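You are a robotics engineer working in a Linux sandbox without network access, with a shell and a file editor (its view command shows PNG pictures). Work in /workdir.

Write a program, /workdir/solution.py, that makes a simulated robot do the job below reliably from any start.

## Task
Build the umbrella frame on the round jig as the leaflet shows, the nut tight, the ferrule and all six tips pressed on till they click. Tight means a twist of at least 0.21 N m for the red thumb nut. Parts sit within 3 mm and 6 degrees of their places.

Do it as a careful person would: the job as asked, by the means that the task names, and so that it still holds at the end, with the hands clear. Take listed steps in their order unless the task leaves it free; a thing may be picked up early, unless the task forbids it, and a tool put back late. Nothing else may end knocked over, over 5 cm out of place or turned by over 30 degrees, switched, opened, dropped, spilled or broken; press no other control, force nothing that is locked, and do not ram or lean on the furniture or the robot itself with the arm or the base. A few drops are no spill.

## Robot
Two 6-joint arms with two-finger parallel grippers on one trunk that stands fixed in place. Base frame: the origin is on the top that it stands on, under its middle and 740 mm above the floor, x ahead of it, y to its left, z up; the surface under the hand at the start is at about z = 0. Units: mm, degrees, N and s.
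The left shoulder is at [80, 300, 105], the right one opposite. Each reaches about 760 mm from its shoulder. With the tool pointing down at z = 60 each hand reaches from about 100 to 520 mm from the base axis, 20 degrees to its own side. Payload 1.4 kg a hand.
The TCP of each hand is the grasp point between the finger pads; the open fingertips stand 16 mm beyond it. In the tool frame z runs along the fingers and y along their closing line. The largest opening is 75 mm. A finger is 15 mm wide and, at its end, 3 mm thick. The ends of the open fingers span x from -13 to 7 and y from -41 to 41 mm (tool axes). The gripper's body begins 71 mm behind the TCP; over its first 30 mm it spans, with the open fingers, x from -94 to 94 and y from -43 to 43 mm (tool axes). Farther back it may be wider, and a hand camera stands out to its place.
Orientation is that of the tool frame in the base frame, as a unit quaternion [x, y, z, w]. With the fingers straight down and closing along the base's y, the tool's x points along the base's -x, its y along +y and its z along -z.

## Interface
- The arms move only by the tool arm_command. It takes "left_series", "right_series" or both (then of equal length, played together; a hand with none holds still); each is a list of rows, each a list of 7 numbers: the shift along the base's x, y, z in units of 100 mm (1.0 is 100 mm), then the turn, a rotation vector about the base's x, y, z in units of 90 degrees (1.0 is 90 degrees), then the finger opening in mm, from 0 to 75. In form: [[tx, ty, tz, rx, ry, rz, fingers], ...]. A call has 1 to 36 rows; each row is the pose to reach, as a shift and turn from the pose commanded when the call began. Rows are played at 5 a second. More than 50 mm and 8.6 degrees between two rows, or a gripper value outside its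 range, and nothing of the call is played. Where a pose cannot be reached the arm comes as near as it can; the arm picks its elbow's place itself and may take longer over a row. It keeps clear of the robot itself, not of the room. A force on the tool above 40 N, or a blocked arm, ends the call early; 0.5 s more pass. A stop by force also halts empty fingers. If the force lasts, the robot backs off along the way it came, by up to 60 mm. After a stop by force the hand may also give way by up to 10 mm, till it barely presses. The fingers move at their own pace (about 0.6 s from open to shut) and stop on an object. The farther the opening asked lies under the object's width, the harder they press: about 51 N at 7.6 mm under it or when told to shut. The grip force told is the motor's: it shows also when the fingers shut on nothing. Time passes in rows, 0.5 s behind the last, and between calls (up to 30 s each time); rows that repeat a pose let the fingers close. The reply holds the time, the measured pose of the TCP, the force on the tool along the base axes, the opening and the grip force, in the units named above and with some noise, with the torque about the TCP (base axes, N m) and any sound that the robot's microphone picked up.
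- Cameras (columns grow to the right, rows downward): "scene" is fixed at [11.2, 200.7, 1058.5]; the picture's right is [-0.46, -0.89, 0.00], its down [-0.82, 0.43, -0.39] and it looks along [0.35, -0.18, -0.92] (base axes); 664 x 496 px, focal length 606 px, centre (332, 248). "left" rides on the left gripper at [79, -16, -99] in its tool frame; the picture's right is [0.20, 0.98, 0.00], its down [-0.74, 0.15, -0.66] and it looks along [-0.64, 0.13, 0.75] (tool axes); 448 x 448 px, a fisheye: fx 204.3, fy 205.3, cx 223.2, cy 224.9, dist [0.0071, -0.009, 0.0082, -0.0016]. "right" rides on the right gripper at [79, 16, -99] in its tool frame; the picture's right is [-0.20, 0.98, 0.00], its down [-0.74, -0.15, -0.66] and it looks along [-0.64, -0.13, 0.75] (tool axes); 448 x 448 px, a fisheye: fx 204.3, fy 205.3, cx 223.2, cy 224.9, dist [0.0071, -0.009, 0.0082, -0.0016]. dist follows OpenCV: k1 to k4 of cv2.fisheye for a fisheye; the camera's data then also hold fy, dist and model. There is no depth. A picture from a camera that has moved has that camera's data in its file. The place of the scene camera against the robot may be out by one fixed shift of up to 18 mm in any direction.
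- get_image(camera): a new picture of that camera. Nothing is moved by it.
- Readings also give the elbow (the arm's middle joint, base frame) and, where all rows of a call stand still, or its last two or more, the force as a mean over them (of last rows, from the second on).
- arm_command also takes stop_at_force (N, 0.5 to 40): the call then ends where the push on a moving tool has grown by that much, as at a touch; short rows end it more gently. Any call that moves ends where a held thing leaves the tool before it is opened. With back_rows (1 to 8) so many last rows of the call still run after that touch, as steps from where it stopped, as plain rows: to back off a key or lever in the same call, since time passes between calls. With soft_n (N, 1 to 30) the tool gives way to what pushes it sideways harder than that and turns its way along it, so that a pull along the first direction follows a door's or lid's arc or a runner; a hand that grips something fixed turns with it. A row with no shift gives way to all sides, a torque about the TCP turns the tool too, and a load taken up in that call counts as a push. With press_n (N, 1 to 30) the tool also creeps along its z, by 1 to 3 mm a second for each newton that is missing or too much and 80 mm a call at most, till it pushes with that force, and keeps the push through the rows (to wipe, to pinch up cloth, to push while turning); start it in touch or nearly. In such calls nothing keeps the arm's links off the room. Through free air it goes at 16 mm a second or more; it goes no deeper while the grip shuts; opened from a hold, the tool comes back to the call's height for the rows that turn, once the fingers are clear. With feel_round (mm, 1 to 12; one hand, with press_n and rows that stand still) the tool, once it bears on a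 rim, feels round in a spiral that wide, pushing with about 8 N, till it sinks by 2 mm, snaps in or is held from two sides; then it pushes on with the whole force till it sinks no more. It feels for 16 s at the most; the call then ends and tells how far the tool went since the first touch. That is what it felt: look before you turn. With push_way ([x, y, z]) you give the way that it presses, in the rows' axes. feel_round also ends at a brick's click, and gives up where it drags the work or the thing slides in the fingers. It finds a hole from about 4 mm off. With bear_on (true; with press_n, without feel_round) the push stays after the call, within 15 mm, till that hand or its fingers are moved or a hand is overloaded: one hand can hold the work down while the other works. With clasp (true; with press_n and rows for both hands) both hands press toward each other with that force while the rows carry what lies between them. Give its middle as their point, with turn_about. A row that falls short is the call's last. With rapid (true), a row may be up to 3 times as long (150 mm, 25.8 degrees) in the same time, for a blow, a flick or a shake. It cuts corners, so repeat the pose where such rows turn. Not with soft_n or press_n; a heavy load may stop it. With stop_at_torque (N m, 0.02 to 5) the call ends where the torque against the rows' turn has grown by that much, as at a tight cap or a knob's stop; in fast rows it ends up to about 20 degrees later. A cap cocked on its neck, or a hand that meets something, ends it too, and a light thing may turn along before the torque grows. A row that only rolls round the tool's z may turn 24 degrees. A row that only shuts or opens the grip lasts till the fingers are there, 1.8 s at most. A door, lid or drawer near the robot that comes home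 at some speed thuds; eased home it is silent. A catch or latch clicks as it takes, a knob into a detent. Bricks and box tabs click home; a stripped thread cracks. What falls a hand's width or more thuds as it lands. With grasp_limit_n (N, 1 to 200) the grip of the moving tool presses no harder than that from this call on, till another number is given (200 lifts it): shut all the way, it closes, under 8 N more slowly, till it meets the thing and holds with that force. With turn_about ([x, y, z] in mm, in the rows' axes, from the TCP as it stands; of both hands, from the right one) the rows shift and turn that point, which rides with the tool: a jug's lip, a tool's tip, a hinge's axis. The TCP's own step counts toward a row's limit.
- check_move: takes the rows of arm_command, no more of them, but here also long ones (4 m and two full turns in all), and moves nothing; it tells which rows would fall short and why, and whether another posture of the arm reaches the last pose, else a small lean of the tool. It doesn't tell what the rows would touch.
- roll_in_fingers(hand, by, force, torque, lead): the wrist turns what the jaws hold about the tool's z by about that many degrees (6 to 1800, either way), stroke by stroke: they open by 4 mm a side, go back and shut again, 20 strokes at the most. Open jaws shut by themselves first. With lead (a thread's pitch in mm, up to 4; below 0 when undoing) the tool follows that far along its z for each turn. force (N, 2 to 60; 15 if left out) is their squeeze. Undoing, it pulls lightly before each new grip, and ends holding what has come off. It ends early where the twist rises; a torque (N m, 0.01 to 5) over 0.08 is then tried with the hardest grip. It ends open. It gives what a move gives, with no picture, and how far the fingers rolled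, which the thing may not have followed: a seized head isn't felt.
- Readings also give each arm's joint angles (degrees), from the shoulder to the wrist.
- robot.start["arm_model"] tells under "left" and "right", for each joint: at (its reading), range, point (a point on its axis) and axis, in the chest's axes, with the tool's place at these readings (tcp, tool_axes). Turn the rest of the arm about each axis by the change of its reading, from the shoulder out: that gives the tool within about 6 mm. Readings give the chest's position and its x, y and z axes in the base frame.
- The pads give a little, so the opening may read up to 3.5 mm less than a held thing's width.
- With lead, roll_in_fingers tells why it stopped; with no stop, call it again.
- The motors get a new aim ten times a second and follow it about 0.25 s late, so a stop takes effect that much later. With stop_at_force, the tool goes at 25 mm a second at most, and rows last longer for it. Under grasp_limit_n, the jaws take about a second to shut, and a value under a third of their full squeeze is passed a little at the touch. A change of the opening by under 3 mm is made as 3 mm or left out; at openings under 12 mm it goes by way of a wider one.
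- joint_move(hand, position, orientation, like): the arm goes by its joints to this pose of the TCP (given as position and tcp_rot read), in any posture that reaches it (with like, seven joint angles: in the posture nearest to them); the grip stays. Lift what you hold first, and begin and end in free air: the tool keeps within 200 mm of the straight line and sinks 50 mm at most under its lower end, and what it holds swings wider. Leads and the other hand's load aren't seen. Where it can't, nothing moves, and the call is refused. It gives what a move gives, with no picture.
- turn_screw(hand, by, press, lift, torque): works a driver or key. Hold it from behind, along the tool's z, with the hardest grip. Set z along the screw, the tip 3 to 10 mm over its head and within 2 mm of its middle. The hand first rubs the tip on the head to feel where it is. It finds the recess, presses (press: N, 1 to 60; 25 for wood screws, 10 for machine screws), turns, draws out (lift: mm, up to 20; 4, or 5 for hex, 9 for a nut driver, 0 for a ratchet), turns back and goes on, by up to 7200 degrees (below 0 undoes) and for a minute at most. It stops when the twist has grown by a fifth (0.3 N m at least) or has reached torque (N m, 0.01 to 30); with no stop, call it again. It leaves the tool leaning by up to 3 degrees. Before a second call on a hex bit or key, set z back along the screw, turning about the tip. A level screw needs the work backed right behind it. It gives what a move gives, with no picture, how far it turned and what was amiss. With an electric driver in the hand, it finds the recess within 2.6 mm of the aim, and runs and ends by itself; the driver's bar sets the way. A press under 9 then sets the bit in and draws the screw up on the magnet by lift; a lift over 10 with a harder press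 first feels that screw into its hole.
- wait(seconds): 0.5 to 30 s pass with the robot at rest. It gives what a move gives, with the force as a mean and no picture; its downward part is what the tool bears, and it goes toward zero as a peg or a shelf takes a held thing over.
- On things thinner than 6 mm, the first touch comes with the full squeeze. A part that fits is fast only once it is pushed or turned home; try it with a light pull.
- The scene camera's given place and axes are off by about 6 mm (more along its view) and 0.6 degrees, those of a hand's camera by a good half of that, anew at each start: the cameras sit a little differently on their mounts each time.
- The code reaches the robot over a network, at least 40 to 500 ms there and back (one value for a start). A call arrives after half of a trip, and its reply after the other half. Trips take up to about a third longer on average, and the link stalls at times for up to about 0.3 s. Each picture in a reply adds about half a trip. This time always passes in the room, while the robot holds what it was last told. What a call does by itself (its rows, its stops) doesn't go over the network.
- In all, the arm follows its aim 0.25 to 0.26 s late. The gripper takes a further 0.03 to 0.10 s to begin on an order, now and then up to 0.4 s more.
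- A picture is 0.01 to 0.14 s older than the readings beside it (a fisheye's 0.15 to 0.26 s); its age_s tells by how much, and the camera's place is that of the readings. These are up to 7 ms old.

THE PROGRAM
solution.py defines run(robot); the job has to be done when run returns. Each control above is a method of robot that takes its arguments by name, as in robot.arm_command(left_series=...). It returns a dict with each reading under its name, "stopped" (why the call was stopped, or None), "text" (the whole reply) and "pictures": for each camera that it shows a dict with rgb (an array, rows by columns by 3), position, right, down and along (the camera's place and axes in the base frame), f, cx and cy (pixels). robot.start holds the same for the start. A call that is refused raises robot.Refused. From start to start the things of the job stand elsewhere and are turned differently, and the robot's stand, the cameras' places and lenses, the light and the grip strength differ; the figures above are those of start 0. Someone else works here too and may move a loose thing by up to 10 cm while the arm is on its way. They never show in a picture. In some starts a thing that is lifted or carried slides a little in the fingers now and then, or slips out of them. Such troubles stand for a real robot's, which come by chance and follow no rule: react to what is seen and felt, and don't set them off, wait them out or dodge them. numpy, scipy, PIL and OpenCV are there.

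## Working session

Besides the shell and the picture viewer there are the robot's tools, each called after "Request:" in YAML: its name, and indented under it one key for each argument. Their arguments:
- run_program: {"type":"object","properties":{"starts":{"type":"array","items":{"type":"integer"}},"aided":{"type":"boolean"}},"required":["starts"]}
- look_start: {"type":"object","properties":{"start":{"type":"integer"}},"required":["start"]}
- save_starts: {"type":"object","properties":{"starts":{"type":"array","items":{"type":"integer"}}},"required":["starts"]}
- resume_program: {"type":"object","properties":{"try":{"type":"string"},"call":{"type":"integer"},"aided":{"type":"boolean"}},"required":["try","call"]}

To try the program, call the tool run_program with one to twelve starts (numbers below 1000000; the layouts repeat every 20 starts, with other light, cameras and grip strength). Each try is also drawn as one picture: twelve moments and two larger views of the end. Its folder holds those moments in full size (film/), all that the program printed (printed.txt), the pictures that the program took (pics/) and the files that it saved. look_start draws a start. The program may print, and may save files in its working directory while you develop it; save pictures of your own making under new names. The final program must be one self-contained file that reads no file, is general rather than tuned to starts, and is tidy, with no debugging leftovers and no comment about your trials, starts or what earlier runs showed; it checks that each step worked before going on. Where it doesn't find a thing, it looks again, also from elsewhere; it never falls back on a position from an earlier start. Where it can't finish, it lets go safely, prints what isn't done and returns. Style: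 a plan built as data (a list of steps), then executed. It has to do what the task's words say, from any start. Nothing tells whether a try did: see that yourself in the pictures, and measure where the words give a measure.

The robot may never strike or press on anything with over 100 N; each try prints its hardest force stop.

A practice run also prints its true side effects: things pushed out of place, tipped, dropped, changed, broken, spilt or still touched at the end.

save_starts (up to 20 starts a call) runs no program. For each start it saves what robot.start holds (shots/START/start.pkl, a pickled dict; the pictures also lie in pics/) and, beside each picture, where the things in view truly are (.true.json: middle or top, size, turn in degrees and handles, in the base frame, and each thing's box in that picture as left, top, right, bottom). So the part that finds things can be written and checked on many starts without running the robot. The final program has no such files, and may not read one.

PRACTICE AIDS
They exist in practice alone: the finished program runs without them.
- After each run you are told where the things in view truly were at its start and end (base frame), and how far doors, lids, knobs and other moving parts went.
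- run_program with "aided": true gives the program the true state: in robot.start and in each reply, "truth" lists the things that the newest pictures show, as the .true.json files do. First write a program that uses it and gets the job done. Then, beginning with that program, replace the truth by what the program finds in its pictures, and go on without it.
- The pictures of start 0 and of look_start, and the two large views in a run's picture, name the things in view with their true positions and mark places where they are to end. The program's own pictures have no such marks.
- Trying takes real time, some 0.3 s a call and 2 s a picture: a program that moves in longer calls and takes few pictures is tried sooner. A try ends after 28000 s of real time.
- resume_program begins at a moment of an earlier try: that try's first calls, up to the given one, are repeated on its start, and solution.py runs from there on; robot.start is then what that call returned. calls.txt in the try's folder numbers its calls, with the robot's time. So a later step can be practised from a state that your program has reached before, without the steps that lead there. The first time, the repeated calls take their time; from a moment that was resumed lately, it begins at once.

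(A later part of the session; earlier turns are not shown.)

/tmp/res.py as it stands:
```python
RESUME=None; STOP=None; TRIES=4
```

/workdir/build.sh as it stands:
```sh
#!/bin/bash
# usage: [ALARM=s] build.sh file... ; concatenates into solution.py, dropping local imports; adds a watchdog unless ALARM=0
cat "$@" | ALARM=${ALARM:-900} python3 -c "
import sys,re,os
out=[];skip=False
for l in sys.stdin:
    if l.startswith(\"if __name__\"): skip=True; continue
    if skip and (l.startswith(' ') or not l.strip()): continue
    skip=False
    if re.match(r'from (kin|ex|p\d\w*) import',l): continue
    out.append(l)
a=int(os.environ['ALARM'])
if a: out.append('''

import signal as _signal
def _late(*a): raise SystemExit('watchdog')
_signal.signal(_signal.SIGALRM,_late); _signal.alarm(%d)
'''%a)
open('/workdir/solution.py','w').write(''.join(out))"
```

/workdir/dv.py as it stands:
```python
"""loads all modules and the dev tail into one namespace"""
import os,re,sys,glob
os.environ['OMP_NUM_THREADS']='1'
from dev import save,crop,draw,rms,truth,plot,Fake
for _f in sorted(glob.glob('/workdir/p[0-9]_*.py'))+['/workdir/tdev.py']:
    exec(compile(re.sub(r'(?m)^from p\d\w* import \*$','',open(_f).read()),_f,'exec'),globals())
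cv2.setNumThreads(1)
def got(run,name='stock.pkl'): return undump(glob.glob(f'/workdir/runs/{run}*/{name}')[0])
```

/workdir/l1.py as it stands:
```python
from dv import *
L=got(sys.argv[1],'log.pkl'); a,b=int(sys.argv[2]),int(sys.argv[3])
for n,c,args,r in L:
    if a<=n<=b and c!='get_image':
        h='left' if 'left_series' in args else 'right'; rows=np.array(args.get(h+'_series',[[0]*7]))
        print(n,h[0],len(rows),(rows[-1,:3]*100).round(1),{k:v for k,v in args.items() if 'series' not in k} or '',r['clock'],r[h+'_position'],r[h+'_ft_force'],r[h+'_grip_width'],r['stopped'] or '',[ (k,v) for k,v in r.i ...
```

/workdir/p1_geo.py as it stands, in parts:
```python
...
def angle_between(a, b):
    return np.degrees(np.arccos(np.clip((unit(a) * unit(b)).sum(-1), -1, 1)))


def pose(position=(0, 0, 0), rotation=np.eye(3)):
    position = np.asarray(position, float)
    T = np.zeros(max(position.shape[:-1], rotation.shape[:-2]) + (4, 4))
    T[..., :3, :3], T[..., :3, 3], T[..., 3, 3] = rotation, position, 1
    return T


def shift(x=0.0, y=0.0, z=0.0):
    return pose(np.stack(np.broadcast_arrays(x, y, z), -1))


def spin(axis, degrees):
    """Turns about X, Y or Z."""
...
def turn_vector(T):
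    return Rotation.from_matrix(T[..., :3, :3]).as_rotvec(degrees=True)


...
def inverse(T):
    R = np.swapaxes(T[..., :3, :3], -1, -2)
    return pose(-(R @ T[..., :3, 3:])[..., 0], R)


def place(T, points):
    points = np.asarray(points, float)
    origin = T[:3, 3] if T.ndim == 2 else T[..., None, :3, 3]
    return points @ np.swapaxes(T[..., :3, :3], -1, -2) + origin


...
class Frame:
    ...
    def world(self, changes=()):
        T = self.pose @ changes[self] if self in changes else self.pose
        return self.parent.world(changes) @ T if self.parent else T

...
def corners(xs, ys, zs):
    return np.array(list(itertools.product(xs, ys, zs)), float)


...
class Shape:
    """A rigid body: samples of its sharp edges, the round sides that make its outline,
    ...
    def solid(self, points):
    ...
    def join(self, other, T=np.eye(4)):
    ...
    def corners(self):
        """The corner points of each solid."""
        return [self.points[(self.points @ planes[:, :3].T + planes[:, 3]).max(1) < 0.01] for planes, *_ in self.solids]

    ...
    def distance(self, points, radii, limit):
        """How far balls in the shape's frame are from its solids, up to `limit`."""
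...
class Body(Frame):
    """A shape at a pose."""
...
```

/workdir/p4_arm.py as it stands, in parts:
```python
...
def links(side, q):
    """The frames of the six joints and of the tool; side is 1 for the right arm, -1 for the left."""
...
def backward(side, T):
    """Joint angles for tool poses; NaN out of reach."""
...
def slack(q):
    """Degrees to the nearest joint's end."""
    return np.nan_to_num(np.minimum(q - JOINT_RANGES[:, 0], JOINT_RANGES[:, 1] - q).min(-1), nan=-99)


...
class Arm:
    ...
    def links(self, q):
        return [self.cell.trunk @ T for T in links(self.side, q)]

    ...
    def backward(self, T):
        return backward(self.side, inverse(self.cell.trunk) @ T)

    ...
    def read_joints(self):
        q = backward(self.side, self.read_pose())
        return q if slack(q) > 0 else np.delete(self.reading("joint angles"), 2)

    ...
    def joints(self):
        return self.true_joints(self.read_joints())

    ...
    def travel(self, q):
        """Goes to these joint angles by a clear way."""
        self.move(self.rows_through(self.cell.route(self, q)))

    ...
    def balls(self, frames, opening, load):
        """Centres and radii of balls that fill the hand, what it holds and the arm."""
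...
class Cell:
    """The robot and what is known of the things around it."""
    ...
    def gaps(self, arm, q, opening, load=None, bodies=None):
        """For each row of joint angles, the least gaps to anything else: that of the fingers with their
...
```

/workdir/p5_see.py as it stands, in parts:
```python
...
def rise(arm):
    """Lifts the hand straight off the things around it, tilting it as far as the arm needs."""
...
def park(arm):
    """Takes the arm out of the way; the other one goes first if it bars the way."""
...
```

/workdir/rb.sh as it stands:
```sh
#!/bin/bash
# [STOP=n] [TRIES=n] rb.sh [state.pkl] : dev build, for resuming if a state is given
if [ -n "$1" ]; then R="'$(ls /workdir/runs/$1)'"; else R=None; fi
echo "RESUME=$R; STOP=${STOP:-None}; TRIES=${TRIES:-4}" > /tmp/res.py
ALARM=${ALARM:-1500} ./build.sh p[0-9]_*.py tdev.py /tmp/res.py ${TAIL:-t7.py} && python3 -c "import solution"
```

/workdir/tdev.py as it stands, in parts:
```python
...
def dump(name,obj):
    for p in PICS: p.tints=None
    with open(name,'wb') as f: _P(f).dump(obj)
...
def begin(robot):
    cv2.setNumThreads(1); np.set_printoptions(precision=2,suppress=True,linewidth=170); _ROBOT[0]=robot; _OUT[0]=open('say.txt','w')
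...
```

Request:
run_program:
  starts: [41,42,43,44,45,46,47,48,49,50]

```text
start 41: the program ran to its end; ended at 1300 s after 714 calls; force stops 1, the hardest at 40 N; side effects: rs tip1 is still touched; picture: runs/045_start41/film.png
truly, at the start (base frame, mm): umbrella shaft middle [456.0, 440.0, 81.0], turned -88.0 degrees; black runner middle [142.0, 190.0, 16.0], turned -33.0 degrees; cream spacer middle [201.0, -40.0, 10.0], turned 4.0 degrees; white crown middle [243.0, 182.0, 8.0], turned 24.0 degrees; black rib middle [192.0, -248.0, 20.0], turned 100.0 degrees; black rib middle [230.0, -245.0, 20.0], turned 100.0 degrees; black rib middle [268.0, -241.0, 20.0], turned 100.0 degrees; black rib middle [305.0, -229.0, 20.0], turned 100.0 degrees; black rib middle [342.0, -225.0, 20.0], turned 100.0 degrees; black rib middle [380.0, -222.0, 20.0], turned 100.0 degrees; black cover middle [235.0, 358.0, 4.0], turned 97.0 degrees; blue washer middle [336.0, 353.0, 4.0], turned 125.0 degrees; yellow tip middle [460.0, 395.0, 16.0], turned -88.0 degrees; yellow tip middle [461.0, 362.0, 16.0], turned -88.0 degrees; yellow tip middle [462.0, 329.0, 16.0], turned -88.0 degrees; yellow tip middle [464.0, 296.0, 16.0], turned -88.0 degrees
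truly, at the end (base frame, mm): black runner middle [360.0, 1.0, 62.0], turned -69.0 degrees; white crown middle [360.0, 0.0, 106.0], turned -35.0 degrees; black rib middle [291.0, 44.0, 109.0], turned -167.0 degrees; black rib middle [287.0, -38.0, 109.0], turned -161.0 degrees; black rib middle [373.0, 81.0, 103.0], turned -97.0 degrees; black rib middle [433.0, 38.0, 109.0], turned 40.0 degrees; black rib middle [356.0, -82.0, 109.0], turned -140.0 degrees; black rib middle [429.0, -44.0, 109.0], turned -66.0 degrees; black cover middle [360.0, 0.0, 118.0], turned -14.0 degrees; blue washer middle [360.0, 0.0, 126.0], turned 57.0 degrees; yellow tip middle [459.0, 395.0, 16.0], turned -87.0 degrees; yellow tip middle [370.0, 136.0, 112.0], turned -5.0 degrees; yellow tip middle [492.0, 69.0, 109.0], turned -62.0 degrees; yellow tip middle [357.0, 320.0, 6.0], turned 162.0 degrees; yellow tip middle [465.0, 263.0, 16.0], turned -87.0 degrees; yellow tip middle [466.0, 230.0, 16.0], turned -87.0 degrees
last ['tip 1'] real 1213 cpu 83 ('ferrule home', 592, 'the ferrule did not click') ('tip 2', 678, 'the tip 2 did not click') ('tip 2', 681, 'the left arm was stopped: row 10 (row 10: joint 4 at its end (1 is at ') ('tip 2', 682, 'the left arm was stopped: stopped in row 4 (left hand): the held thing') ('tip 2', 714, 'the tip 2 did not click')

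start 42: the program ran to its end; ended at 2069 s after 972 calls; force stops 0; side effects: none; picture: runs/045_start42/film.png
truly, at the start (base frame, mm): umbrella shaft middle [463.0, 322.0, 81.0], turned -96.0 degrees; black runner middle [457.0, -151.0, 16.0], turned 21.0 degrees; cream spacer middle [187.0, 13.0, 10.0], turned 40.0 degrees; white crown middle [164.0, 159.0, 8.0], turned -56.0 degrees; black rib middle [350.0, -415.0, 20.0], turned 121.0 degrees; black rib middle [384.0, -398.0, 20.0], turned 121.0 degrees; black rib middle [419.0, -381.0, 20.0], turned 121.0 degrees; black rib middle [448.0, -356.0, 20.0], turned 121.0 degrees; black rib middle [482.0, -339.0, 20.0], turned 121.0 degrees; black rib middle [516.0, -322.0, 20.0], turned 121.0 degrees; black cover middle [301.0, 119.0, 4.0], turned 131.0 degrees; blue washer middle [123.0, 14.0, 4.0], turned -59.0 degrees; yellow tip middle [460.0, 277.0, 16.0], turned -96.0 degrees; yellow tip middle [457.0, 244.0, 16.0], turned -96.0 degrees; yellow tip middle [454.0, 212.0, 16.0], turned -96.0 degrees; yellow tip middle [450.0, 179.0, 16.0], turned -96.0 degrees
truly, at the end (base frame, mm): black runner middle [359.0, -49.0, 62.0], turned -40.0 degrees; white crown middle [359.0, -49.0, 106.0], turned -90.0 degrees; black rib middle [430.0, -10.0, 109.0], turned -159.0 degrees; black rib middle [360.0, 33.0, 109.0], turned 131.0 degrees; black rib middle [287.0, -8.0, 109.0], turned 149.0 degrees; black rib middle [287.0, -91.0, 109.0], turned 172.0 degrees; black rib middle [360.0, -131.0, 109.0], turned 105.0 degrees; black rib middle [430.0, -91.0, 109.0], turned 146.0 degrees; black cover middle [359.0, -49.0, 118.0], turned 115.0 degrees; blue washer middle [358.0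, -49.0, 126.0], turned -111.0 degrees; yellow tip middle [230.0, 26.0, 109.0], turned 61.0 degrees; yellow tip middle [361.0, 100.0, 109.0], turned -1.0 degrees; yellow tip middle [230.0, -124.0, 109.0], turned 121.0 degrees; yellow tip middle [362.0, -198.0, 109.0], turned -179.0 degrees; yellow tip middle [487.0, -125.0, 109.0], turned -121.0 degrees; yellow tip middle [489.0, 22.0, 109.0], turned -61.0 degrees
last ['ribs straight'] real 1803 cpu 105 ('ferrule home', 569, 'the ferrule did not click') ('ferrule home', 597, 'the ferrule did not click') ('tip 2', 712, 'the tip 2 did not click') ('tip 6', 924, 'the tip 6 did not click')

start 43: the program ran to its end; ended at 2241 s after 1098 calls; force stops 0; side effects: none; picture: runs/045_start43/film.png
truly, at the start (base frame, mm): umbrella shaft middle [366.0, 216.0, 81.0], turned -90.0 degrees; black runner middle [207.0, -23.0, 16.0], turned -21.0 degrees; cream spacer middle [285.0, 175.0, 10.0], turned 79.0 degrees; white crown middle [136.0, 83.0, 8.0], turned 47.0 degrees; black rib middle [198.0, -432.0, 20.0], turned 117.0 degrees; black rib middle [233.0, -417.0, 20.0], turned 117.0 degrees; black rib middle [269.0, -403.0, 20.0], turned 117.0 degrees; black rib middle [300.0, -381.0, 20.0], turned 117.0 degrees; black rib middle [335.0, -366.0, 20.0], turned 117.0 degrees; black rib middle [370.0, -352.0, 20.0], turned 117.0 degrees; black cover middle [226.0, 171.0, 4.0], turned 100.0 degrees; blue washer middle [483.0, 3.0, 4.0], turned -173.0 degrees; yellow tip middle [367.0, 171.0, 16.0], turned -90.0 degrees; yellow tip middle [367.0, 138.0, 16.0], turned -90.0 degrees; yellow tip middle [367.0, 105.0, 16.0], turned -90.0 degrees; yellow tip middle [367.0, 72.0, 16.0], turned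 -90.0 degrees
truly, at the end (base frame, mm): black runner middle [360.0, -150.0, 62.0], turned -62.0 degrees; white crown middle [360.0, -150.0, 106.0], turned -31.0 degrees; black rib middle [289.0, -108.0, 109.0], turned 164.0 degrees; black rib middle [431.0, -109.0, 109.0], turned 33.0 degrees; black rib middle [361.0, -68.0, 109.0], turned 106.0 degrees; black rib middle [289.0, -191.0, 109.0], turned -153.0 degrees; black rib middle [359.0, -232.0, 109.0], turned -105.0 degrees; black rib middle [431.0, -191.0, 109.0], turned -44.0 degrees; black cover middle [360.0, -150.0, 118.0], turned 57.0 degrees; blue washer middle [360.0, -150.0, 126.0], turned -126.0 degrees; yellow tip middle [232.0, -74.0, 109.0], turned 60.0 degrees; yellow tip middle [231.0, -224.0, 109.0], turned 120.0 degrees; yellow tip middle [489.0, -224.0, 109.0], turned -120.0 degrees; yellow tip middle [359.0, -299.0, 109.0], turned 180.0 degrees; yellow tip middle [361.0, -1.0, 109.0], turned 0.0 degrees; yellow tip middle [489.0, -76.0, 109.0], turned -60.0 degrees
last ['ribs straight'] real 1992 cpu 112 ('ferrule home', 630, 'the ferrule did not click') ('ferrule home', 659, 'the ferrule did not click') ('tip 3', 794, 'the tip 3 did not click') ('tip 5', 915, 'the tip 5 did not click') ('tip 6', 996, 'the tip 6 did not click')

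start 44: the program ran to its end; ended at 308 s after 174 calls; force stops 0; side effects: none; picture: runs/045_start44/film.png
truly, at the start (base frame, mm): umbrella shaft middle [434.0, 383.0, 81.0], turned -104.0 degrees; black runner middle [309.0, 79.0, 16.0], turned 150.0 degrees; cream spacer middle [431.0, 117.0, 10.0], turned 18.0 degrees; white crown middle [95.0, 81.0, 8.0], turned -157.0 degrees; black rib middle [242.0, -379.0, 20.0], turned 109.0 degrees; black rib middle [279.0, -370.0, 20.0], turned 109.0 degrees; black rib middle [316.0, -361.0, 20.0], turned 109.0 degrees; black rib middle [350.0, -343.0, 20.0], turned 109.0 degrees; black rib middle [387.0, -334.0, 20.0], turned 109.0 degrees; black rib middle [424.0, -324.0, 20.0], turned 109.0 degrees; black cover middle [175.0, 188.0, 4.0], turned 5.0 degrees; blue washer middle [580.0, 213.0, 4.0], turned -142.0 degrees; yellow tip middle [424.0, 339.0, 16.0], turned -104.0 degrees; yellow tip middle [416.0, 307.0, 16.0], turned -104.0 degrees; yellow tip middle [408.0, 275.0, 16.0], turned -104.0 degrees; yellow tip middle [400.0, 243.0, 16.0], turned -104.0 degrees
truly, at the end (base frame, mm): umbrella shaft middle [360.0, -50.0, 85.0], turned -150.0 degrees; black runner middle [360.0, -50.0, 62.0], turned 136.0 degrees; white crown middle [360.0, -50.0, 106.0], turned -150.0 degrees; black rib middle [242.0, -379.0, 20.0], turned 109.0 degrees; black rib middle [279.0, -370.0, 20.0], turned 109.0 degrees; black rib middle [316.0, -361.0, 20.0], turned 109.0 degrees; black rib middle [350.0, -343.0, 20.0], turned 109.0 degrees; black rib middle [387.0, -334.0, 20.0], turned 109.0 degrees; black rib middle [424.0, -324.0, 20.0], turned 109.0 degrees; black cover middle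 [175.0, 188.0, 4.0], turned 5.0 degrees; blue washer middle [580.0, 213.0, 4.0], turned -142.0 degrees; yellow tip middle [424.0, 339.0, 16.0], turned -104.0 degrees; yellow tip middle [416.0, 307.0, 16.0], turned -104.0 degrees; yellow tip middle [408.0, 275.0, 16.0], turned -104.0 degrees; yellow tip middle [400.0, 243.0, 16.0], turned -104.0 degrees; yellow tip middle [392.0, 211.0, 16.0], turned -104.0 degrees
last ['crown'] real 254 cpu 37 ('room for the ribs', 156, 'the ferrule is not where it was seen') ('room for the ribs', 162, 'the ferrule is not where it was seen') ('room for the ribs', 168, 'the ferrule is not where it was seen') ('room for the ribs', 174, 'the ferrule is not where it was seen')

start 45: the program ran to its end; ended at 1588 s after 864 calls; force stops 0; side effects: none; picture: runs/045_start45/film.png
truly, at the start (base frame, mm): umbrella shaft middle [455.0, 350.0, 81.0], turned -93.0 degrees; black runner middle [181.0, -78.0, 16.0], turned -119.0 degrees; cream spacer middle [230.0, 142.0, 10.0], turned 14.0 degrees; white crown middle [337.0, 315.0, 8.0], turned -171.0 degrees; black rib middle [282.0, -259.0, 20.0], turned 64.0 degrees; black rib middle [315.0, -278.0, 20.0], turned 64.0 degrees; black rib middle [348.0, -298.0, 20.0], turned 64.0 degrees; black rib middle [385.0, -309.0, 20.0], turned 64.0 degrees; black rib middle [418.0, -328.0, 20.0], turned 64.0 degrees; black rib middle [451.0, -347.0, 20.0], turned 64.0 degrees; black cover middle [298.0, 155.0, 4.0], turned -118.0 degrees; blue washer middle [526.0, 259.0, 4.0], turned -25.0 degrees; yellow tip middle [454.0, 305.0, 16.0], turned -93.0 degrees; yellow tip middle [452.0, 272.0, 16.0], turned -93.0 degrees; yellow tip middle [450.0, 240.0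, 16.0], turned -93.0 degrees; yellow tip middle [448.0, 207.0, 16.0], turned -93.0 degrees
truly, at the end (base frame, mm): black runner middle [359.0, -49.0, 62.0], turned -164.0 degrees; cream spacer middle [359.0, -50.0, 88.0], turned 14.0 degrees; white crown middle [359.0, -49.0, 106.0], turned 149.0 degrees; black rib middle [360.0, 33.0, 109.0], turned 82.0 degrees; black rib middle [288.0, -8.0, 109.0], turned 150.0 degrees; black rib middle [287.0, -90.0, 109.0], turned 180.0 degrees; black rib middle [360.0, -131.0, 109.0], turned 79.0 degrees; black rib middle [429.0, -91.0, 109.0], turned 158.0 degrees; black rib middle [430.0, -10.0, 109.0], turned -145.0 degrees; black cover middle [358.0, -50.0, 118.0], turned -134.0 degrees; blue washer middle [358.0, -49.0, 126.0], turned -71.0 degrees; yellow tip middle [361.0, 99.0, 109.0], turned -1.0 degrees; yellow tip middle [489.0, 22.0, 109.0], turned -61.0 degrees; yellow tip middle [230.0, 26.0, 109.0], turned -122.0 degrees; yellow tip middle [230.0, -124.0, 109.0], turned 120.0 degrees; yellow tip middle [362.0, -198.0, 109.0], turned 180.0 degrees
last ['ribs straight'] real 1414 cpu 95

start 46: the program ran to its end; ended at 331 s after 165 calls; force stops 0; side effects: none; picture: runs/045_start46/film.png
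truly, at the start (base frame, mm): umbrella shaft middle [378.0, 367.0, 81.0], turned -80.0 degrees; black runner middle [424.0, 449.0, 16.0], turned -42.0 degrees; cream spacer middle [195.0, 182.0, 10.0], turned -30.0 degrees; white crown middle [121.0, 174.0, 8.0], turned -106.0 degrees; black rib middle [254.0, -286.0, 20.0], turned 91.0 degrees; black rib middle [292.0, -289.0, 20.0], turned 91.0 degrees; black rib middle [330.0, -291.0, 20.0], turned 91.0 degrees; black rib middle [368.0, -284.0, 20.0], turned 91.0 degrees; black rib middle [406.0, -286.0, 20.0], turned 91.0 degrees; black rib middle [444.0, -288.0, 20.0], turned 91.0 degrees; black cover middle [270.0, 227.0, 4.0], turned -159.0 degrees; blue washer middle [460.0, 46.0, 4.0], turned -160.0 degrees; yellow tip middle [387.0, 323.0, 16.0], turned -80.0 degrees; yellow tip middle [393.0, 291.0, 16.0], turned -80.0 degrees; yellow tip middle [399.0, 258.0, 16.0], turned -80.0 degrees; yellow tip middle [405.0, 226.0, 16.0], turned -80.0 degrees
truly, at the end (base frame, mm): umbrella shaft middle [360.0, -50.0, 85.0], turned -150.0 degrees; black runner middle [361.0, -50.0, 62.0], turned -119.0 degrees; cream spacer middle [360.0, -50.0, 88.0], turned -64.0 degrees; white crown middle [121.0, 174.0, 8.0], turned -106.0 degrees; black rib middle [254.0, -286.0, 20.0], turned 91.0 degrees; black rib middle [292.0, -289.0, 20.0], turned 91.0 degrees; black rib middle [330.0, -291.0, 20.0], turned 91.0 degrees; black rib middle [368.0, -284.0, 20.0], turned 91.0 degrees; black rib middle [406.0, -286.0, 20.0], turned 91.0 degrees; black rib middle [444.0, -288.0, 20.0], turned 91.0 degrees; black cover middle [270.0, 227.0, 4.0], turned -159.0 degrees; blue washer middle [460.0, 46.0, 4.0], turned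 -160.0 degrees; yellow tip middle [386.0, 323.0, 16.0], turned -79.0 degrees; yellow tip middle [392.0, 290.0, 16.0], turned -79.0 degrees; yellow tip middle [398.0, 258.0, 16.0], turned -79.0 degrees; yellow tip middle [404.0, 225.0, 16.0], turned -79.0 degrees
last ['spacer'] real 241 cpu 26 ('crown', 130, "the right arm was stopped: row 2 (row 2: the arm would meet the robot'") ('crown', 141, "the right arm was stopped: row 2 (row 2: the arm would meet the robot'") ('crown', 153, "the right arm was stopped: row 3 (row 3: the arm would meet the robot'") ('crown', 165, "the right arm was stopped: row 2 (row 2: the arm would meet the robot'")

start 47: the program ran to its end; ended at 265 s after 150 calls; force stops 4, the hardest at 47 N; side effects: none; picture: runs/045_start47/film.png
truly, at the start (base frame, mm): umbrella shaft middle [454.0, 326.0, 81.0], turned -91.0 degrees; black runner middle [614.0, 314.0, 16.0], turned -87.0 degrees; cream spacer middle [366.0, 81.0, 10.0], turned -85.0 degrees; white crown middle [228.0, 137.0, 8.0], turned -34.0 degrees; black rib middle [269.0, -308.0, 20.0], turned 89.0 degrees; black rib middle [307.0, -311.0, 20.0], turned 89.0 degrees; black rib middle [345.0, -315.0, 20.0], turned 89.0 degrees; black rib middle [383.0, -309.0, 20.0], turned 89.0 degrees; black rib middle [421.0, -313.0, 20.0], turned 89.0 degrees; black rib middle [459.0, -316.0, 20.0], turned 89.0 degrees; black cover middle [312.0, 328.0, 4.0], turned -117.0 degrees; blue washer middle [192.0, -137.0, 4.0], turned -168.0 degrees; yellow tip middle [455.0, 281.0, 16.0], turned -91.0 degrees; yellow tip middle [454.0, 248.0, 16.0], turned -91.0 degrees; yellow tip middle [453.0, 215.0, 16.0], turned -91.0 degrees; yellow tip middle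 [453.0, 182.0, 16.0], turned -91.0 degrees
truly, at the end (base frame, mm): umbrella shaft middle [360.0, -50.0, 85.0], turned -150.0 degrees; black runner middle [360.0, -51.0, 62.0], turned -146.0 degrees; cream spacer middle [368.0, 78.0, 10.0], turned -86.0 degrees; white crown middle [228.0, 137.0, 8.0], turned -34.0 degrees; black rib middle [269.0, -308.0, 20.0], turned 89.0 degrees; black rib middle [307.0, -311.0, 20.0], turned 89.0 degrees; black rib middle [345.0, -315.0, 20.0], turned 89.0 degrees; black rib middle [383.0, -309.0, 20.0], turned 89.0 degrees; black rib middle [421.0, -313.0, 20.0], turned 89.0 degrees; black rib middle [459.0, -316.0, 20.0], turned 89.0 degrees; blue washer middle [192.0, -137.0, 4.0], turned -168.0 degrees; yellow tip middle [454.0, 280.0, 16.0], turned -91.0 degrees; yellow tip middle [453.0, 181.0, 16.0], turned -91.0 degrees; yellow tip middle [452.0, 148.0, 16.0], turned -91.0 degrees; yellow tip middle [452.0, 115.0, 16.0], turned -91.0 degrees; red thumb nut middle [232.0, 10.0, 7.0], turned 110.0 degrees
last ['runner'] real 216 cpu 26 ('spacer', 111, 'the left arm was stopped: stopped in row 3 (left hand): the force on t') ('spacer', 131, 'the left arm was stopped: stopped in row 4 (left hand): the force on t') ('spacer', 149, 'the left arm was stopped: stopped in row 3 (left hand): the force on t') ('spacer', 150, 'the left arm was stopped: stopped in row 5 (left hand): the force on t')

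start 48: the program ran to its end; ended at 1798 s after 887 calls; force stops 0; side effects: none; picture: runs/045_start48/film.png
truly, at the start (base frame, mm): umbrella shaft middle [436.0, 387.0, 81.0], turned -98.0 degrees; black runner middle [173.0, 245.0, 16.0], turned 6.0 degrees; cream spacer middle [345.0, 274.0, 10.0], turned -59.0 degrees; white crown middle [194.0, 73.0, 8.0], turned 48.0 degrees; black rib middle [292.0, -410.0, 20.0], turned 121.0 degrees; black rib middle [326.0, -393.0, 20.0], turned 121.0 degrees; black rib middle [360.0, -376.0, 20.0], turned 121.0 degrees; black rib middle [390.0, -351.0, 20.0], turned 121.0 degrees; black rib middle [424.0, -334.0, 20.0], turned 121.0 degrees; black rib middle [458.0, -317.0, 20.0], turned 121.0 degrees; black cover middle [448.0, 82.0, 4.0], turned 76.0 degrees; blue washer middle [632.0, 252.0, 4.0], turned 115.0 degrees; yellow tip middle [431.0, 342.0, 16.0], turned -98.0 degrees; yellow tip middle [426.0, 309.0, 16.0], turned -98.0 degrees; yellow tip middle [422.0, 277.0, 16.0], turned -98.0 degrees; yellow tip middle [418.0, 244.0, 16.0], turned -98.0 degrees
truly, at the end (base frame, mm): umbrella shaft middle [360.0, -50.0, 85.0], turned -150.0 degrees; black runner middle [361.0, -50.0, 62.0], turned -37.0 degrees; cream spacer middle [360.0, -51.0, 88.0], turned -102.0 degrees; white crown middle [360.0, -50.0, 106.0], turned 30.0 degrees; black rib middle [431.0, -10.0, 109.0], turned 13.0 degrees; black rib middle [360.0, 32.0, 109.0], turned 79.0 degrees; black rib middle [289.0, -8.0, 109.0], turned 158.0 degrees; black rib middle [288.0, -90.0, 109.0], turned -137.0 degrees; black rib middle [360.0, -132.0, 109.0], turned -71.0 degrees; black rib middle [431.0, -90.0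, 109.0], turned -42.0 degrees; black cover middle [361.0, -50.0, 118.0], turned 78.0 degrees; blue washer middle [361.0, -50.0, 126.0], turned 115.0 degrees; yellow tip middle [489.0, -123.0, 109.0], turned -114.0 degrees; yellow tip middle [230.0, -123.0, 109.0], turned 119.0 degrees; yellow tip middle [489.0, 23.0, 109.0], turned -61.0 degrees; yellow tip middle [360.0, 99.0, 109.0], turned 0.0 degrees
last ['ribs straight'] real 1551 cpu 97 ('ferrule home', 561, 'the ferrule did not click') ('tip 5', 767, 'the tip 5 did not click')

start 49: the program ran to its end; ended at 1011 s after 593 calls; force stops 0; side effects: rs rib0 is still touched; picture: runs/045_start49/film.png
truly, at the start (base frame, mm): umbrella shaft middle [450.0, 328.0, 81.0], turned -90.0 degrees; black runner middle [168.0, -178.0, 16.0], turned 56.0 degrees; cream spacer middle [281.0, 242.0, 10.0], turned 117.0 degrees; black rib middle [159.0, -440.0, 20.0], turned 106.0 degrees; black rib middle [196.0, -432.0, 20.0], turned 106.0 degrees; black rib middle [233.0, -425.0, 20.0], turned 106.0 degrees; black rib middle [268.0, -409.0, 20.0], turned 106.0 degrees; black rib middle [306.0, -402.0, 20.0], turned 106.0 degrees; black rib middle [343.0, -394.0, 20.0], turned 106.0 degrees; black cover middle [349.0, 229.0, 4.0], turned -129.0 degrees; blue washer middle [226.0, 167.0, 4.0], turned -110.0 degrees; yellow tip middle [451.0, 283.0, 16.0], turned -90.0 degrees; yellow tip middle [451.0, 250.0, 16.0], turned -90.0 degrees; yellow tip middle [451.0, 217.0, 16.0], turned -90.0 degrees; yellow tip middle [451.0, 184.0, 16.0], turned -90.0 degrees; yellow tip middle [450.0, 151.0, 16.0], turned -90.0 degrees
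truly, at the end (base frame, mm): umbrella shaft middle [311.0, -100.0, 85.0], turned -150.0 degrees; black runner middle [311.0, -99.0, 62.0], turned 57.0 degrees; cream spacer middle [311.0, -100.0, 88.0], turned 56.0 degrees; white crown middle [311.0, -99.0, 106.0], turned 29.0 degrees; black rib middle [245.0, -53.0, 116.0], turned 25.0 degrees; black rib middle [382.0, -59.0, 109.0], turned -60.0 degrees; black rib middle [311.0, -18.0, 109.0], turned 73.0 degrees; black rib middle [268.0, -409.0, 20.0], turned 166.0 degrees; black rib middle [306.0, -402.0, 20.0], turned 131.0 degrees; black rib middle [343.0, -394.0, 20.0], turned 121.0 degrees; black cover middle [349.0, 229.0, 4.0], turned -129.0 degrees; blue washer middle [226.0, 167.0, 4.0], turned -110.0 degrees; yellow tip middle [451.0, 283.0, 16.0], turned -90.0 degrees; yellow tip middle [451.0, 250.0, 16.0], turned -90.0 degrees; yellow tip middle [450.0, 217.0, 16.0], turned -90.0 degrees; yellow tip middle [450.0, 184.0, 16.0], turned -90.0 degrees
last ['rib 2'] real 757 cpu 78 ('rib 3', 294, 'the rib does not go on') ('rib 3', 409, 'the rib does not go on') ('rib 3', 494, 'the rib does not go on') ('rib 3', 593, 'the rib does not go on')

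start 50: the program ran to its end; ended at 687 s after 353 calls; force stops 0; side effects: none; picture: runs/045_start50/film.png
truly, at the start (base frame, mm): umbrella shaft middle [372.0, 376.0, 81.0], turned -79.0 degrees; black runner middle [396.0, 78.0, 16.0], turned 26.0 degrees; cream spacer middle [453.0, -65.0, 10.0], turned 118.0 degrees; white crown middle [191.0, 363.0, 8.0], turned -92.0 degrees; black rib middle [218.0, -340.0, 20.0], turned 119.0 degrees; black rib middle [253.0, -324.0, 20.0], turned 119.0 degrees; black rib middle [287.0, -309.0, 20.0], turned 119.0 degrees; black rib middle [318.0, -285.0, 20.0], turned 119.0 degrees; black rib middle [352.0, -269.0, 20.0], turned 119.0 degrees; black rib middle [387.0, -254.0, 20.0], turned 119.0 degrees; black cover middle [192.0, 95.0, 4.0], turned 16.0 degrees; blue washer middle [47.0, 78.0, 4.0], turned 26.0 degrees; yellow tip middle [381.0, 332.0, 16.0], turned -79.0 degrees; yellow tip middle [387.0, 299.0, 16.0], turned -79.0 degrees; yellow tip middle [394.0, 267.0, 16.0], turned -79.0 degrees; yellow tip middle [400.0, 235.0, 16.0], turned -79.0 degrees
truly, at the end (base frame, mm): umbrella shaft middle [310.0, -50.0, 85.0], turned -150.0 degrees; black runner middle [310.0, -50.0, 62.0], turned 13.0 degrees; cream spacer middle [310.0, -50.0, 88.0], turned 97.0 degrees; white crown middle [310.0, -50.0, 106.0], turned -89.0 degrees; black rib middle [239.0, -9.0, 109.0], turned 147.0 degrees; black rib middle [381.0, -8.0, 109.0], turned 29.0 degrees; black rib middle [310.0, 32.0, 109.0], turned 85.0 degrees; black rib middle [312.0, -132.0, 109.0], turned -84.0 degrees; black rib middle [131.0, -54.0, 4.0], turned -116.0 degrees; black rib middle [239.0, -92.0, 109.0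], turned -148.0 degrees; black cover middle [192.0, 95.0, 4.0], turned 16.0 degrees; blue washer middle [47.0, 78.0, 4.0], turned 26.0 degrees; yellow tip middle [380.0, 331.0, 16.0], turned -79.0 degrees; yellow tip middle [386.0, 299.0, 16.0], turned -79.0 degrees; yellow tip middle [393.0, 267.0, 16.0], turned -79.0 degrees; yellow tip middle [399.0, 234.0, 16.0], turned -79.0 degrees
last ['rib 5'] real 436 cpu 56 ('spacer', 109, 'the spacer is not where it was seen') ('rib 6', 319, "the right arm was stopped: row 3 (row 3: the arm would meet the robot'") ('rib 6', 330, "the right arm was stopped: row 3 (row 3: the arm would meet the robot'") ('rib 6', 342, "the right arm was stopped: row 3 (row 3: the arm would meet the robot'") ('rib 6', 353, "the right arm was stopped: row 4 (row 4: the arm would meet the robot'")
```

```bash
cd /workdir; echo ==46; sed -n '/DONE spacer/,$p' runs/045_start46/say.txt | cut -c1-250 | head -8; python3 l1.py 045_start46 127 131 | cut -c1-420; echo ==50; sed -n '/DONE rib 5/,$p' runs/045_start50/say.txt | cut -c1-250 | head -8;  python3 l1.py 045_start50 316 319 | cut -c1-420; echo ==47;  sed -n '/DONE runner/,$p' runs/045_start47/say.txt | cut -c1-250 | head -12; python3 l1.py 045_start47 104 112 | cut -c1-330
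```

```text
==46
DONE spacer 125 234.4
take crown right 128 match 0.98 [ 1.2  1.8  1.  -0.1  0.   0.2]
SETBACK crown 130 the right arm was stopped: row 2 (row 2: the arm would meet the robot's body; short by 3.0 mm and 0.0 degrees)
take crown right 139 match 0.98 [ 0.  -0.2  0.1 -0.1 -0.  -0.1]
SETBACK crown 141 the right arm was stopped: row 2 (row 2: the arm would meet the robot's body; short by 5.0 mm and 0.0 degrees)
take crown right 150 match 0.98 [ 0.3 -0.3 -0.  -0.  -0.   0.1]
SETBACK crown 153 the right arm was stopped: row 3 (row 3: the arm would meet the robot's body; short by 3.0 mm and 0.0 degrees)
take crown right 162 match 0.98 [ 0.7 -0.3 -0.1 -0.  -0.  -0.3]
127 r 24 [-183.6  538.1 -211.6]  243.6 [117.3, 180.2, 67.0] [-0.6, -1.5, 0.2] 64.0  [("right joints allow a turn about the tool's z of", [140.0, -90.0])]
129 r 7 [  0.4   2.7 -27. ]  245.9 [118.2, 181.9, 41.2] [-1.1, -5.3, 0.4] 64.0  [("right joints allow a turn about the tool's z of", [0.0, -70.0])]
130 r 5 [  0.7   0.3 -11.6]  246.9 [118.8, 182.4, 40.2] [0.5, -0.3, 1.4] 64.0  [('right hand out of reach, approached as far as the arm can', "row 2 (row 2: the arm would meet the robot's body; short by 3.0 mm and 0.0 degrees)"), ("right joints allow a turn about the tool's z of", [0.0, -70.0])]
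131 r 5 [ 0.6 -1.2 34.4]  248.6 [119.4, 180.2, 66.4] [0.3, -0.6, -1.2] 64.0  [("right joints allow a turn about the tool's z of", [140.0, -90.0])]
==50
DONE rib 5 299 565.1
take rib right 302 match 1.00 [ 0.2  1.  -0.2 -0.   0.  -0.2]
  miss [ 0.6 -0.1 -0.3] width 4.8 F [-1.3, -0.5, 1.1]
  set down [-0.6 -0.5 -0.3 -0.1  0.   0. ] [0.8, 0.8, 1.4]
take rib right 317 match 0.98 [-1.1 -0.4  0.7 -0.   0.   0. ]
SETBACK rib 6 319 the right arm was stopped: row 3 (row 3: the arm would meet the robot's body; short by 3.0 mm and 0.0 degrees)
take rib right 328 match 0.97 [-0.2  0.1  0.2 -0.   0.1 -0.1]
SETBACK rib 6 330 the right arm was stopped: row 3 (row 3: the arm would meet the robot's body; short by 3.0 mm and 0.0 degrees)
316 r 6 [-2.4 -2.4 -7.2]  601.3 [116.9, -85.0, 54.8] [1.1, 0.7, 1.0] 18.0  [("right joints allow a turn about the tool's z of", [110.0, -140.0])]
318 r 7 [ -0.5  -0.5 -24.5]  603.5 [116.1, -85.5, 31.6] [0.5, -1.0, 1.1] 18.0  [("right joints allow a turn about the tool's z of", [110.0, -140.0])]
319 r 4 [-0.5  1.4 -8.9]  604.7 [115.8, -84.9, 25.7] [-0.6, -0.9, 0.8] 18.0  [('right hand out of reach, approached as far as the arm can', "row 3 (row 3: the arm would meet the robot's body; short by 3.0 mm and 0.0 degrees)"), ("right joints allow a turn about the tool's z of", [110.0, -140.0])]
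==47
DONE runner 103 186.4
take spacer left 105 match 0.89 [-0.4 -1.7 -0.2 -0.  -0.   0. ]
  miss [0.3 0.2 0.8] width 19.6 F [-1.0, -0.6, -0.3]
SETBACK spacer 111 the left arm was stopped: stopped in row 3 (left hand): the force on the tool passed its limit at 40 N (the readings are from after the stop); the commanded pose is now the measured one
  SLID [-3.5  0.1  6.5  0.1 -0.4 -0.1] 0.67 0.78
  set down [-1.8  0.7  1.   0.5  0.4  0.2] [0.4, 0.8, 3.5]
take spacer left 124 match 0.91 [-2.  -0.3 -0.1  0.   0.  -0. ]
  miss [ 0.1 -0.3 -0.3] width 19.3 F [0.3, 0.4, 1.5]
SETBACK spacer 131 the left arm was stopped: stopped in row 4 (left hand): the force on the tool passed its limit at 47 N (the readings are from after the stop); the commanded pose is now the measured one
  set down [-0.   1.1  6.4  0.5  0.3 -0. ] [-3.0, 2.6, 3.3]
take spacer left 144 match 0.91 [-0.5  2.7  0.3  0.   0.   0. ]
  miss [ 0.5 -0.5 -0.9] width 19.8 F [-0.8, 1.2, 0.8]
104 l 11 [   9.   129.1 -151.5]  189.5 [368.3, 88.3, 57.3] [-2.8, 0.9, -0.6] 32.7  [("left joints allow a turn about the tool's z of", [30.0, -210.0])]
106 l 7 [ -0.5  -1.9 -29.3]  191.7 [373.1, 83.9, 30.9] [0.5, 0.8, 0.4] 32.7  [("left joints allow a turn about the tool's z of", [30.0, -210.0])]
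107 l 7 [-2.   2.7 -2.8]  193.6 [370.1, 86.9, 27.9] [-0.4, 0.2, 0.6] 32.7  [("left joints allow a turn about the tool's z of", [30.0, -210.0])]
108 l 4 [ 1.  -0.4 -8.9]  195.0 [370.9, 86.9, 19.8] [1.3, -0.2, 0.7] 32.7  [("left joints allow a turn about the tool's z of", [30.0, -210.0])]
109 l 3 [0. 0. 0.]  196.4 [372.8, 86.3, 18.9] [-1.0, -0.6, -0.3] 19.6  [("left joints allow a turn about the tool's z of", [30.0, -210.0])]
110 l 6 [ 0.1  0.4 46.1]  198.2 [372.1, 98.7, 25.6] [-7.1, -2.8, -17.5] 19.3  [("left joints allow a turn about the tool's z of", [30.0, -210.0])]
111 l 16 [  -9.9 -124.7  130.9]  199.3 [389.2, 93.2, 28.6] [4.2, -6.2, -5.1] 18.4 stopped in row 3 (left hand): the force on the tool passed its limit at 40 N (the readings are from after the stop); the commanded pose is now the measured one [("left joints allow a turn about the tool's z of", [30.0, -210.0]), ('stops so far', '1
112 l 14 [-17.9  -6.1  29.3]  202.8 [355.3, 93.5, 57.6] [-3.0, -0.4, -0.5] 18.4  [("left joints allow a turn about the tool's z of", [30.0, -210.0]), ('stops so far', '1, the hardest at 40 N')]
```

```bash
cd /workdir; cat > q20.py <<'E'
from dv import *
np.set_printoptions(precision=1,suppress=True,linewidth=170)
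run,state=sys.argv[1:3]
cell=got(run,state)['cell']; L=got(run,'log.pkl')
for n,c,args,r in L:
    if str(n) in sys.argv[3:]:
        cell.readings=r; arm=cell.left if 'left_series' in args else cell.right
        for label,q,fr in (('read',arm.read_joints(),None),('true',arm.joints(),1)):
            frames=arm.links(q[None]) if fr else links(arm.side,q[None])
            C,R,k=arm.balls(frames,arm.width,None); C=C[0]
            out=[]
            for name,b in [('stand',cell.stand),('reserve',cell.reserve),('jig',cell.jig)]:
                g=b.shape.distance(place(inverse(b.world()),C[:-5]),R[:-5],40); i=g.argmin()
                out.append('%s %.0f ball %s tool %s r%.0f'%(name,g[i],C[i].round(),place(inverse(frames[6][0]),C[i]).round(),R[i]))
            print(n,label,q.round(),'tilt %.0f'%angle_between(frames[6][0][:3,2],-Z),'x',frames[6][0][:3,0],'\n   '+'\n   '.join(out))
E
python3 q20.py 045_start46 spacer.pkl 130; python3 q20.py 045_start50 rib5.pkl 319; python3 q20.py 045_start47 runner.pkl 109 110 | grep -v "stand\|reserve"; grep -l "meet the robot" runs/*/printed.txt runs/*/say.txt; ls runs/045_start47/film
```

```text
130 read [ 81.  30.  88.  30.  78. -24.] tilt 33 x [ 0.3 -0.8 -0.5] 
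   stand 16 ball [ 86. 177.  24.] tool [ 5. 33. 15.] r1
   reserve 13 ball [ 89. 203. 153.] tool [-85.  17. -80.] r13
   jig 40 ball [120. 162. 152.] tool [ -44.    0. -105.] r33
130 true [ 78.  31.  89.  32.  77. -20.] tilt 30 x [ 0.2 -0.8 -0.5] 
   stand 16 ball [100. 174.  20.] tool [-5. 33. 15.] r1
   reserve 21 ball [ 85. 195. 123.] tool [-78.  44. -62.] r12
   jig 40 ball [139. 155. 143.] tool [ -44.    0. -105.] r33
319 read [ 79. -26. 150.  26.  98.  13.] tilt 31 x [-0.4 -0.8 -0.5] 
   stand 40 ball [108. -99. 138.] tool [ -44.    0. -105.] r33
   reserve 21 ball [  47. -186.   72.] tool [  80.   16. -102.] r19
   jig 40 ball [108. -99. 138.] tool [ -44.    0. -105.] r33
319 true [ 79. -26. 151.  26.  96.  13.] tilt 30 x [-0.4 -0.8 -0.5] 
   stand 40 ball [105. -99. 135.] tool [ -44.   -0. -105.] r33
   reserve 18 ball [  45. -189.   71.] tool [  80.   16. -102.] r19
   jig 40 ball [105. -99. 135.] tool [ -44.   -0. -105.] r33
109 read [ 25.  25. 101.  51.  54. -82.] tilt 36 x [ 0.2  0.8 -0.6] 
   jig -10 ball [387.  54. 114.] tool [-78.  22. -62.] r12
109 true [ 24.  25. 101.  48.  54. -79.] tilt 36 x [ 0.2  0.8 -0.6] 
   jig -1 ball [398.  59. 117.] tool [-78.  22. -62.] r12
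110 read [ 26.  25.  96.  58.  60. -82.] tilt 30 x [ 0.2  0.8 -0.5] 
   jig -10 ball [386.  60.  98.] tool [-65.  21. -48.] r11
110 true [ 25.  26.  97.  55.  60. -79.] tilt 30 x [ 0.2  0.8 -0.5] 
   jig -0 ball [398.  60. 119.] tool [-78.  21. -62.] r12
runs/013_start9/printed.txt
runs/045_start46/printed.txt
runs/045_start50/printed.txt
runs/045_start46/say.txt
runs/045_start50/say.txt
00_0s.png
01_18s.png
02_39s.png
03_52s.png
04_69s.png
05_97s.png
06_118s.png
07_145s.png
08_171s.png
09_194s.png
10_229s.png
11_265s.png
```

```bash
cd /workdir; cat > t10.py <<'E'
def run(robot):
    begin(robot); cell=Cell(robot); out=[]
    for arm in cell.arms: rise(arm)
    cell.unseen=[Body(Shape().solid(corners((-20,800),(-800,800),(0,160))),np.eye(4))]
    for arm in cell.arms: park(arm)
    rng=np.random.default_rng(int(abs(robot.start['left_position'][0]*10)))
    for arm in cell.arms:
        arm.opening=30
        for home in (np.array([60,-5,95,70,90,0.]),np.array([70,10,80,75,90,0.])):
            arm.travel(home); n=0
            for _ in range(4000):
                p=rng.uniform((30,-260,20),(190,260,20)); T=pose(p)@spin(Z,rng.uniform(0,360))@spin(Y,180-rng.uniform(-10,50))
                Ts=shift(z=np.arange(136,-1,-4.))@T; q=backward(arm.side,Ts)
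                if slack(q).min()<4 or abs(q[0]-home)[:3].max()>45: continue
                g=cell.gaps(arm,q[[0,-1]],30,bodies=[]) if False else None
                rows=np.c_[(Ts-arm.commanded)[:,:3,3]/100,turn_vector(Ts@inverse(arm.commanded))/90,np.full(len(Ts),30)]
                try: r=robot.check_move(**{arm.name+'_series':rows.tolist()})
                except robot.Refused as e: out.append((arm.name,q,'refused '+str(e))); continue
                out.append((arm.name,q,r['text'])); n+=1
                if n==70: break
        park(arm)
    pickle.dump(out,open('probe.pkl','wb')); print(len(out))
E
TAIL=t10.py ALARM=900 ./rb.sh
```

```text
(no output)
```

Request:
run_program:
  starts: [0]

```text
start 0: the program crashed; ended at 4 s after 2 calls; force stops 0; side effects: none; picture: runs/046_start0/film.png
truly, at the start (base frame, mm): umbrella shaft middle [473.0, 346.0, 81.0], turned -92.0 degrees; black runner middle [571.0, 433.0, 16.0], turned -175.0 degrees; cream spacer middle [139.0, 198.0, 10.0], turned 159.0 degrees; white crown middle [288.0, 211.0, 8.0], turned -165.0 degrees; black rib middle [367.0, -299.0, 20.0], turned 109.0 degrees; black rib middle [404.0, -290.0, 20.0], turned 109.0 degrees; black rib middle [441.0, -280.0, 20.0], turned 109.0 degrees; black rib middle [475.0, -262.0, 20.0], turned 109.0 degrees; black rib middle [512.0, -253.0, 20.0], turned 109.0 degrees; black rib middle [549.0, -244.0, 20.0], turned 109.0 degrees; black cover middle [184.0, 13.0, 4.0], turned -19.0 degrees; blue washer middle [481.0, -116.0, 4.0], turned -67.0 degrees; yellow tip middle [473.0, 301.0, 16.0], turned -92.0 degrees; yellow tip middle [471.0, 268.0, 16.0], turned -92.0 degrees; yellow tip middle [470.0, 235.0, 16.0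], turned -92.0 degrees; yellow tip middle [469.0, 202.0, 16.0], turned -92.0 degrees
truly, at the end (base frame, mm): umbrella shaft middle [473.0, 346.0, 81.0], turned -92.0 degrees; black runner middle [571.0, 433.0, 16.0], turned -175.0 degrees; cream spacer middle [139.0, 198.0, 10.0], turned 159.0 degrees; white crown middle [288.0, 211.0, 8.0], turned -165.0 degrees; black rib middle [367.0, -299.0, 20.0], turned 109.0 degrees; black rib middle [404.0, -290.0, 20.0], turned 109.0 degrees; black rib middle [441.0, -280.0, 20.0], turned 109.0 degrees; black rib middle [475.0, -262.0, 20.0], turned 109.0 degrees; black rib middle [512.0, -253.0, 20.0], turned 109.0 degrees; black rib middle [549.0, -244.0, 20.0], turned 109.0 degrees; black cover middle [184.0, 13.0, 4.0], turned -19.0 degrees; blue washer middle [481.0, -116.0, 4.0], turned -67.0 degrees; yellow tip middle [473.0, 301.0, 16.0], turned -92.0 degrees; yellow tip middle [471.0, 268.0, 16.0], turned -92.0 degrees; yellow tip middle [470.0, 235.0, 16.0], turned -92.0 degrees; yellow tip middle [469.0, 202.0, 16.0], turned -92.0 degrees
Traceback (most recent call last):
  File "solution.py", line 1303, in park
    arm.travel(PARKED)
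    ~~~~~~~~~~^^^^^^^^
  File "solution.py", line 880, in travel
    self.move(self.rows_through(self.cell.route(self, q)))
                                ~~~~~~~~~~~~~~~^^^^^^^^^
  File "solution.py", line 1008, in route
    raise Setback(f"no clear way for the {arm.name} arm")
<run_path>.Setback: no clear way for the left arm

During handling of the above exception, another exception occurred:

Traceback (most recent call last):
  File "solution.py", line 2224, in run
    for arm in cell.arms: park(arm)
                          ~~~~^^^^^
  File "solution.py", line 1305, in park
    arm.cell.other(arm).travel(PARKED)
    ~~~~~~~~~~~~~~~~~~~~~~~~~~^^^^^^^^
  File "solution.py", line 880, in travel
    self.move(self.rows_through(self.cell.route(self, q)))
                                ~~~~~~~~~~~~~~~^^^^^^^^^
  File "solution.py", line 1008, in route
    raise Setback(f"no clear way for the {arm.name} arm")
<run_path>.Setback: no clear way for the right arm
```

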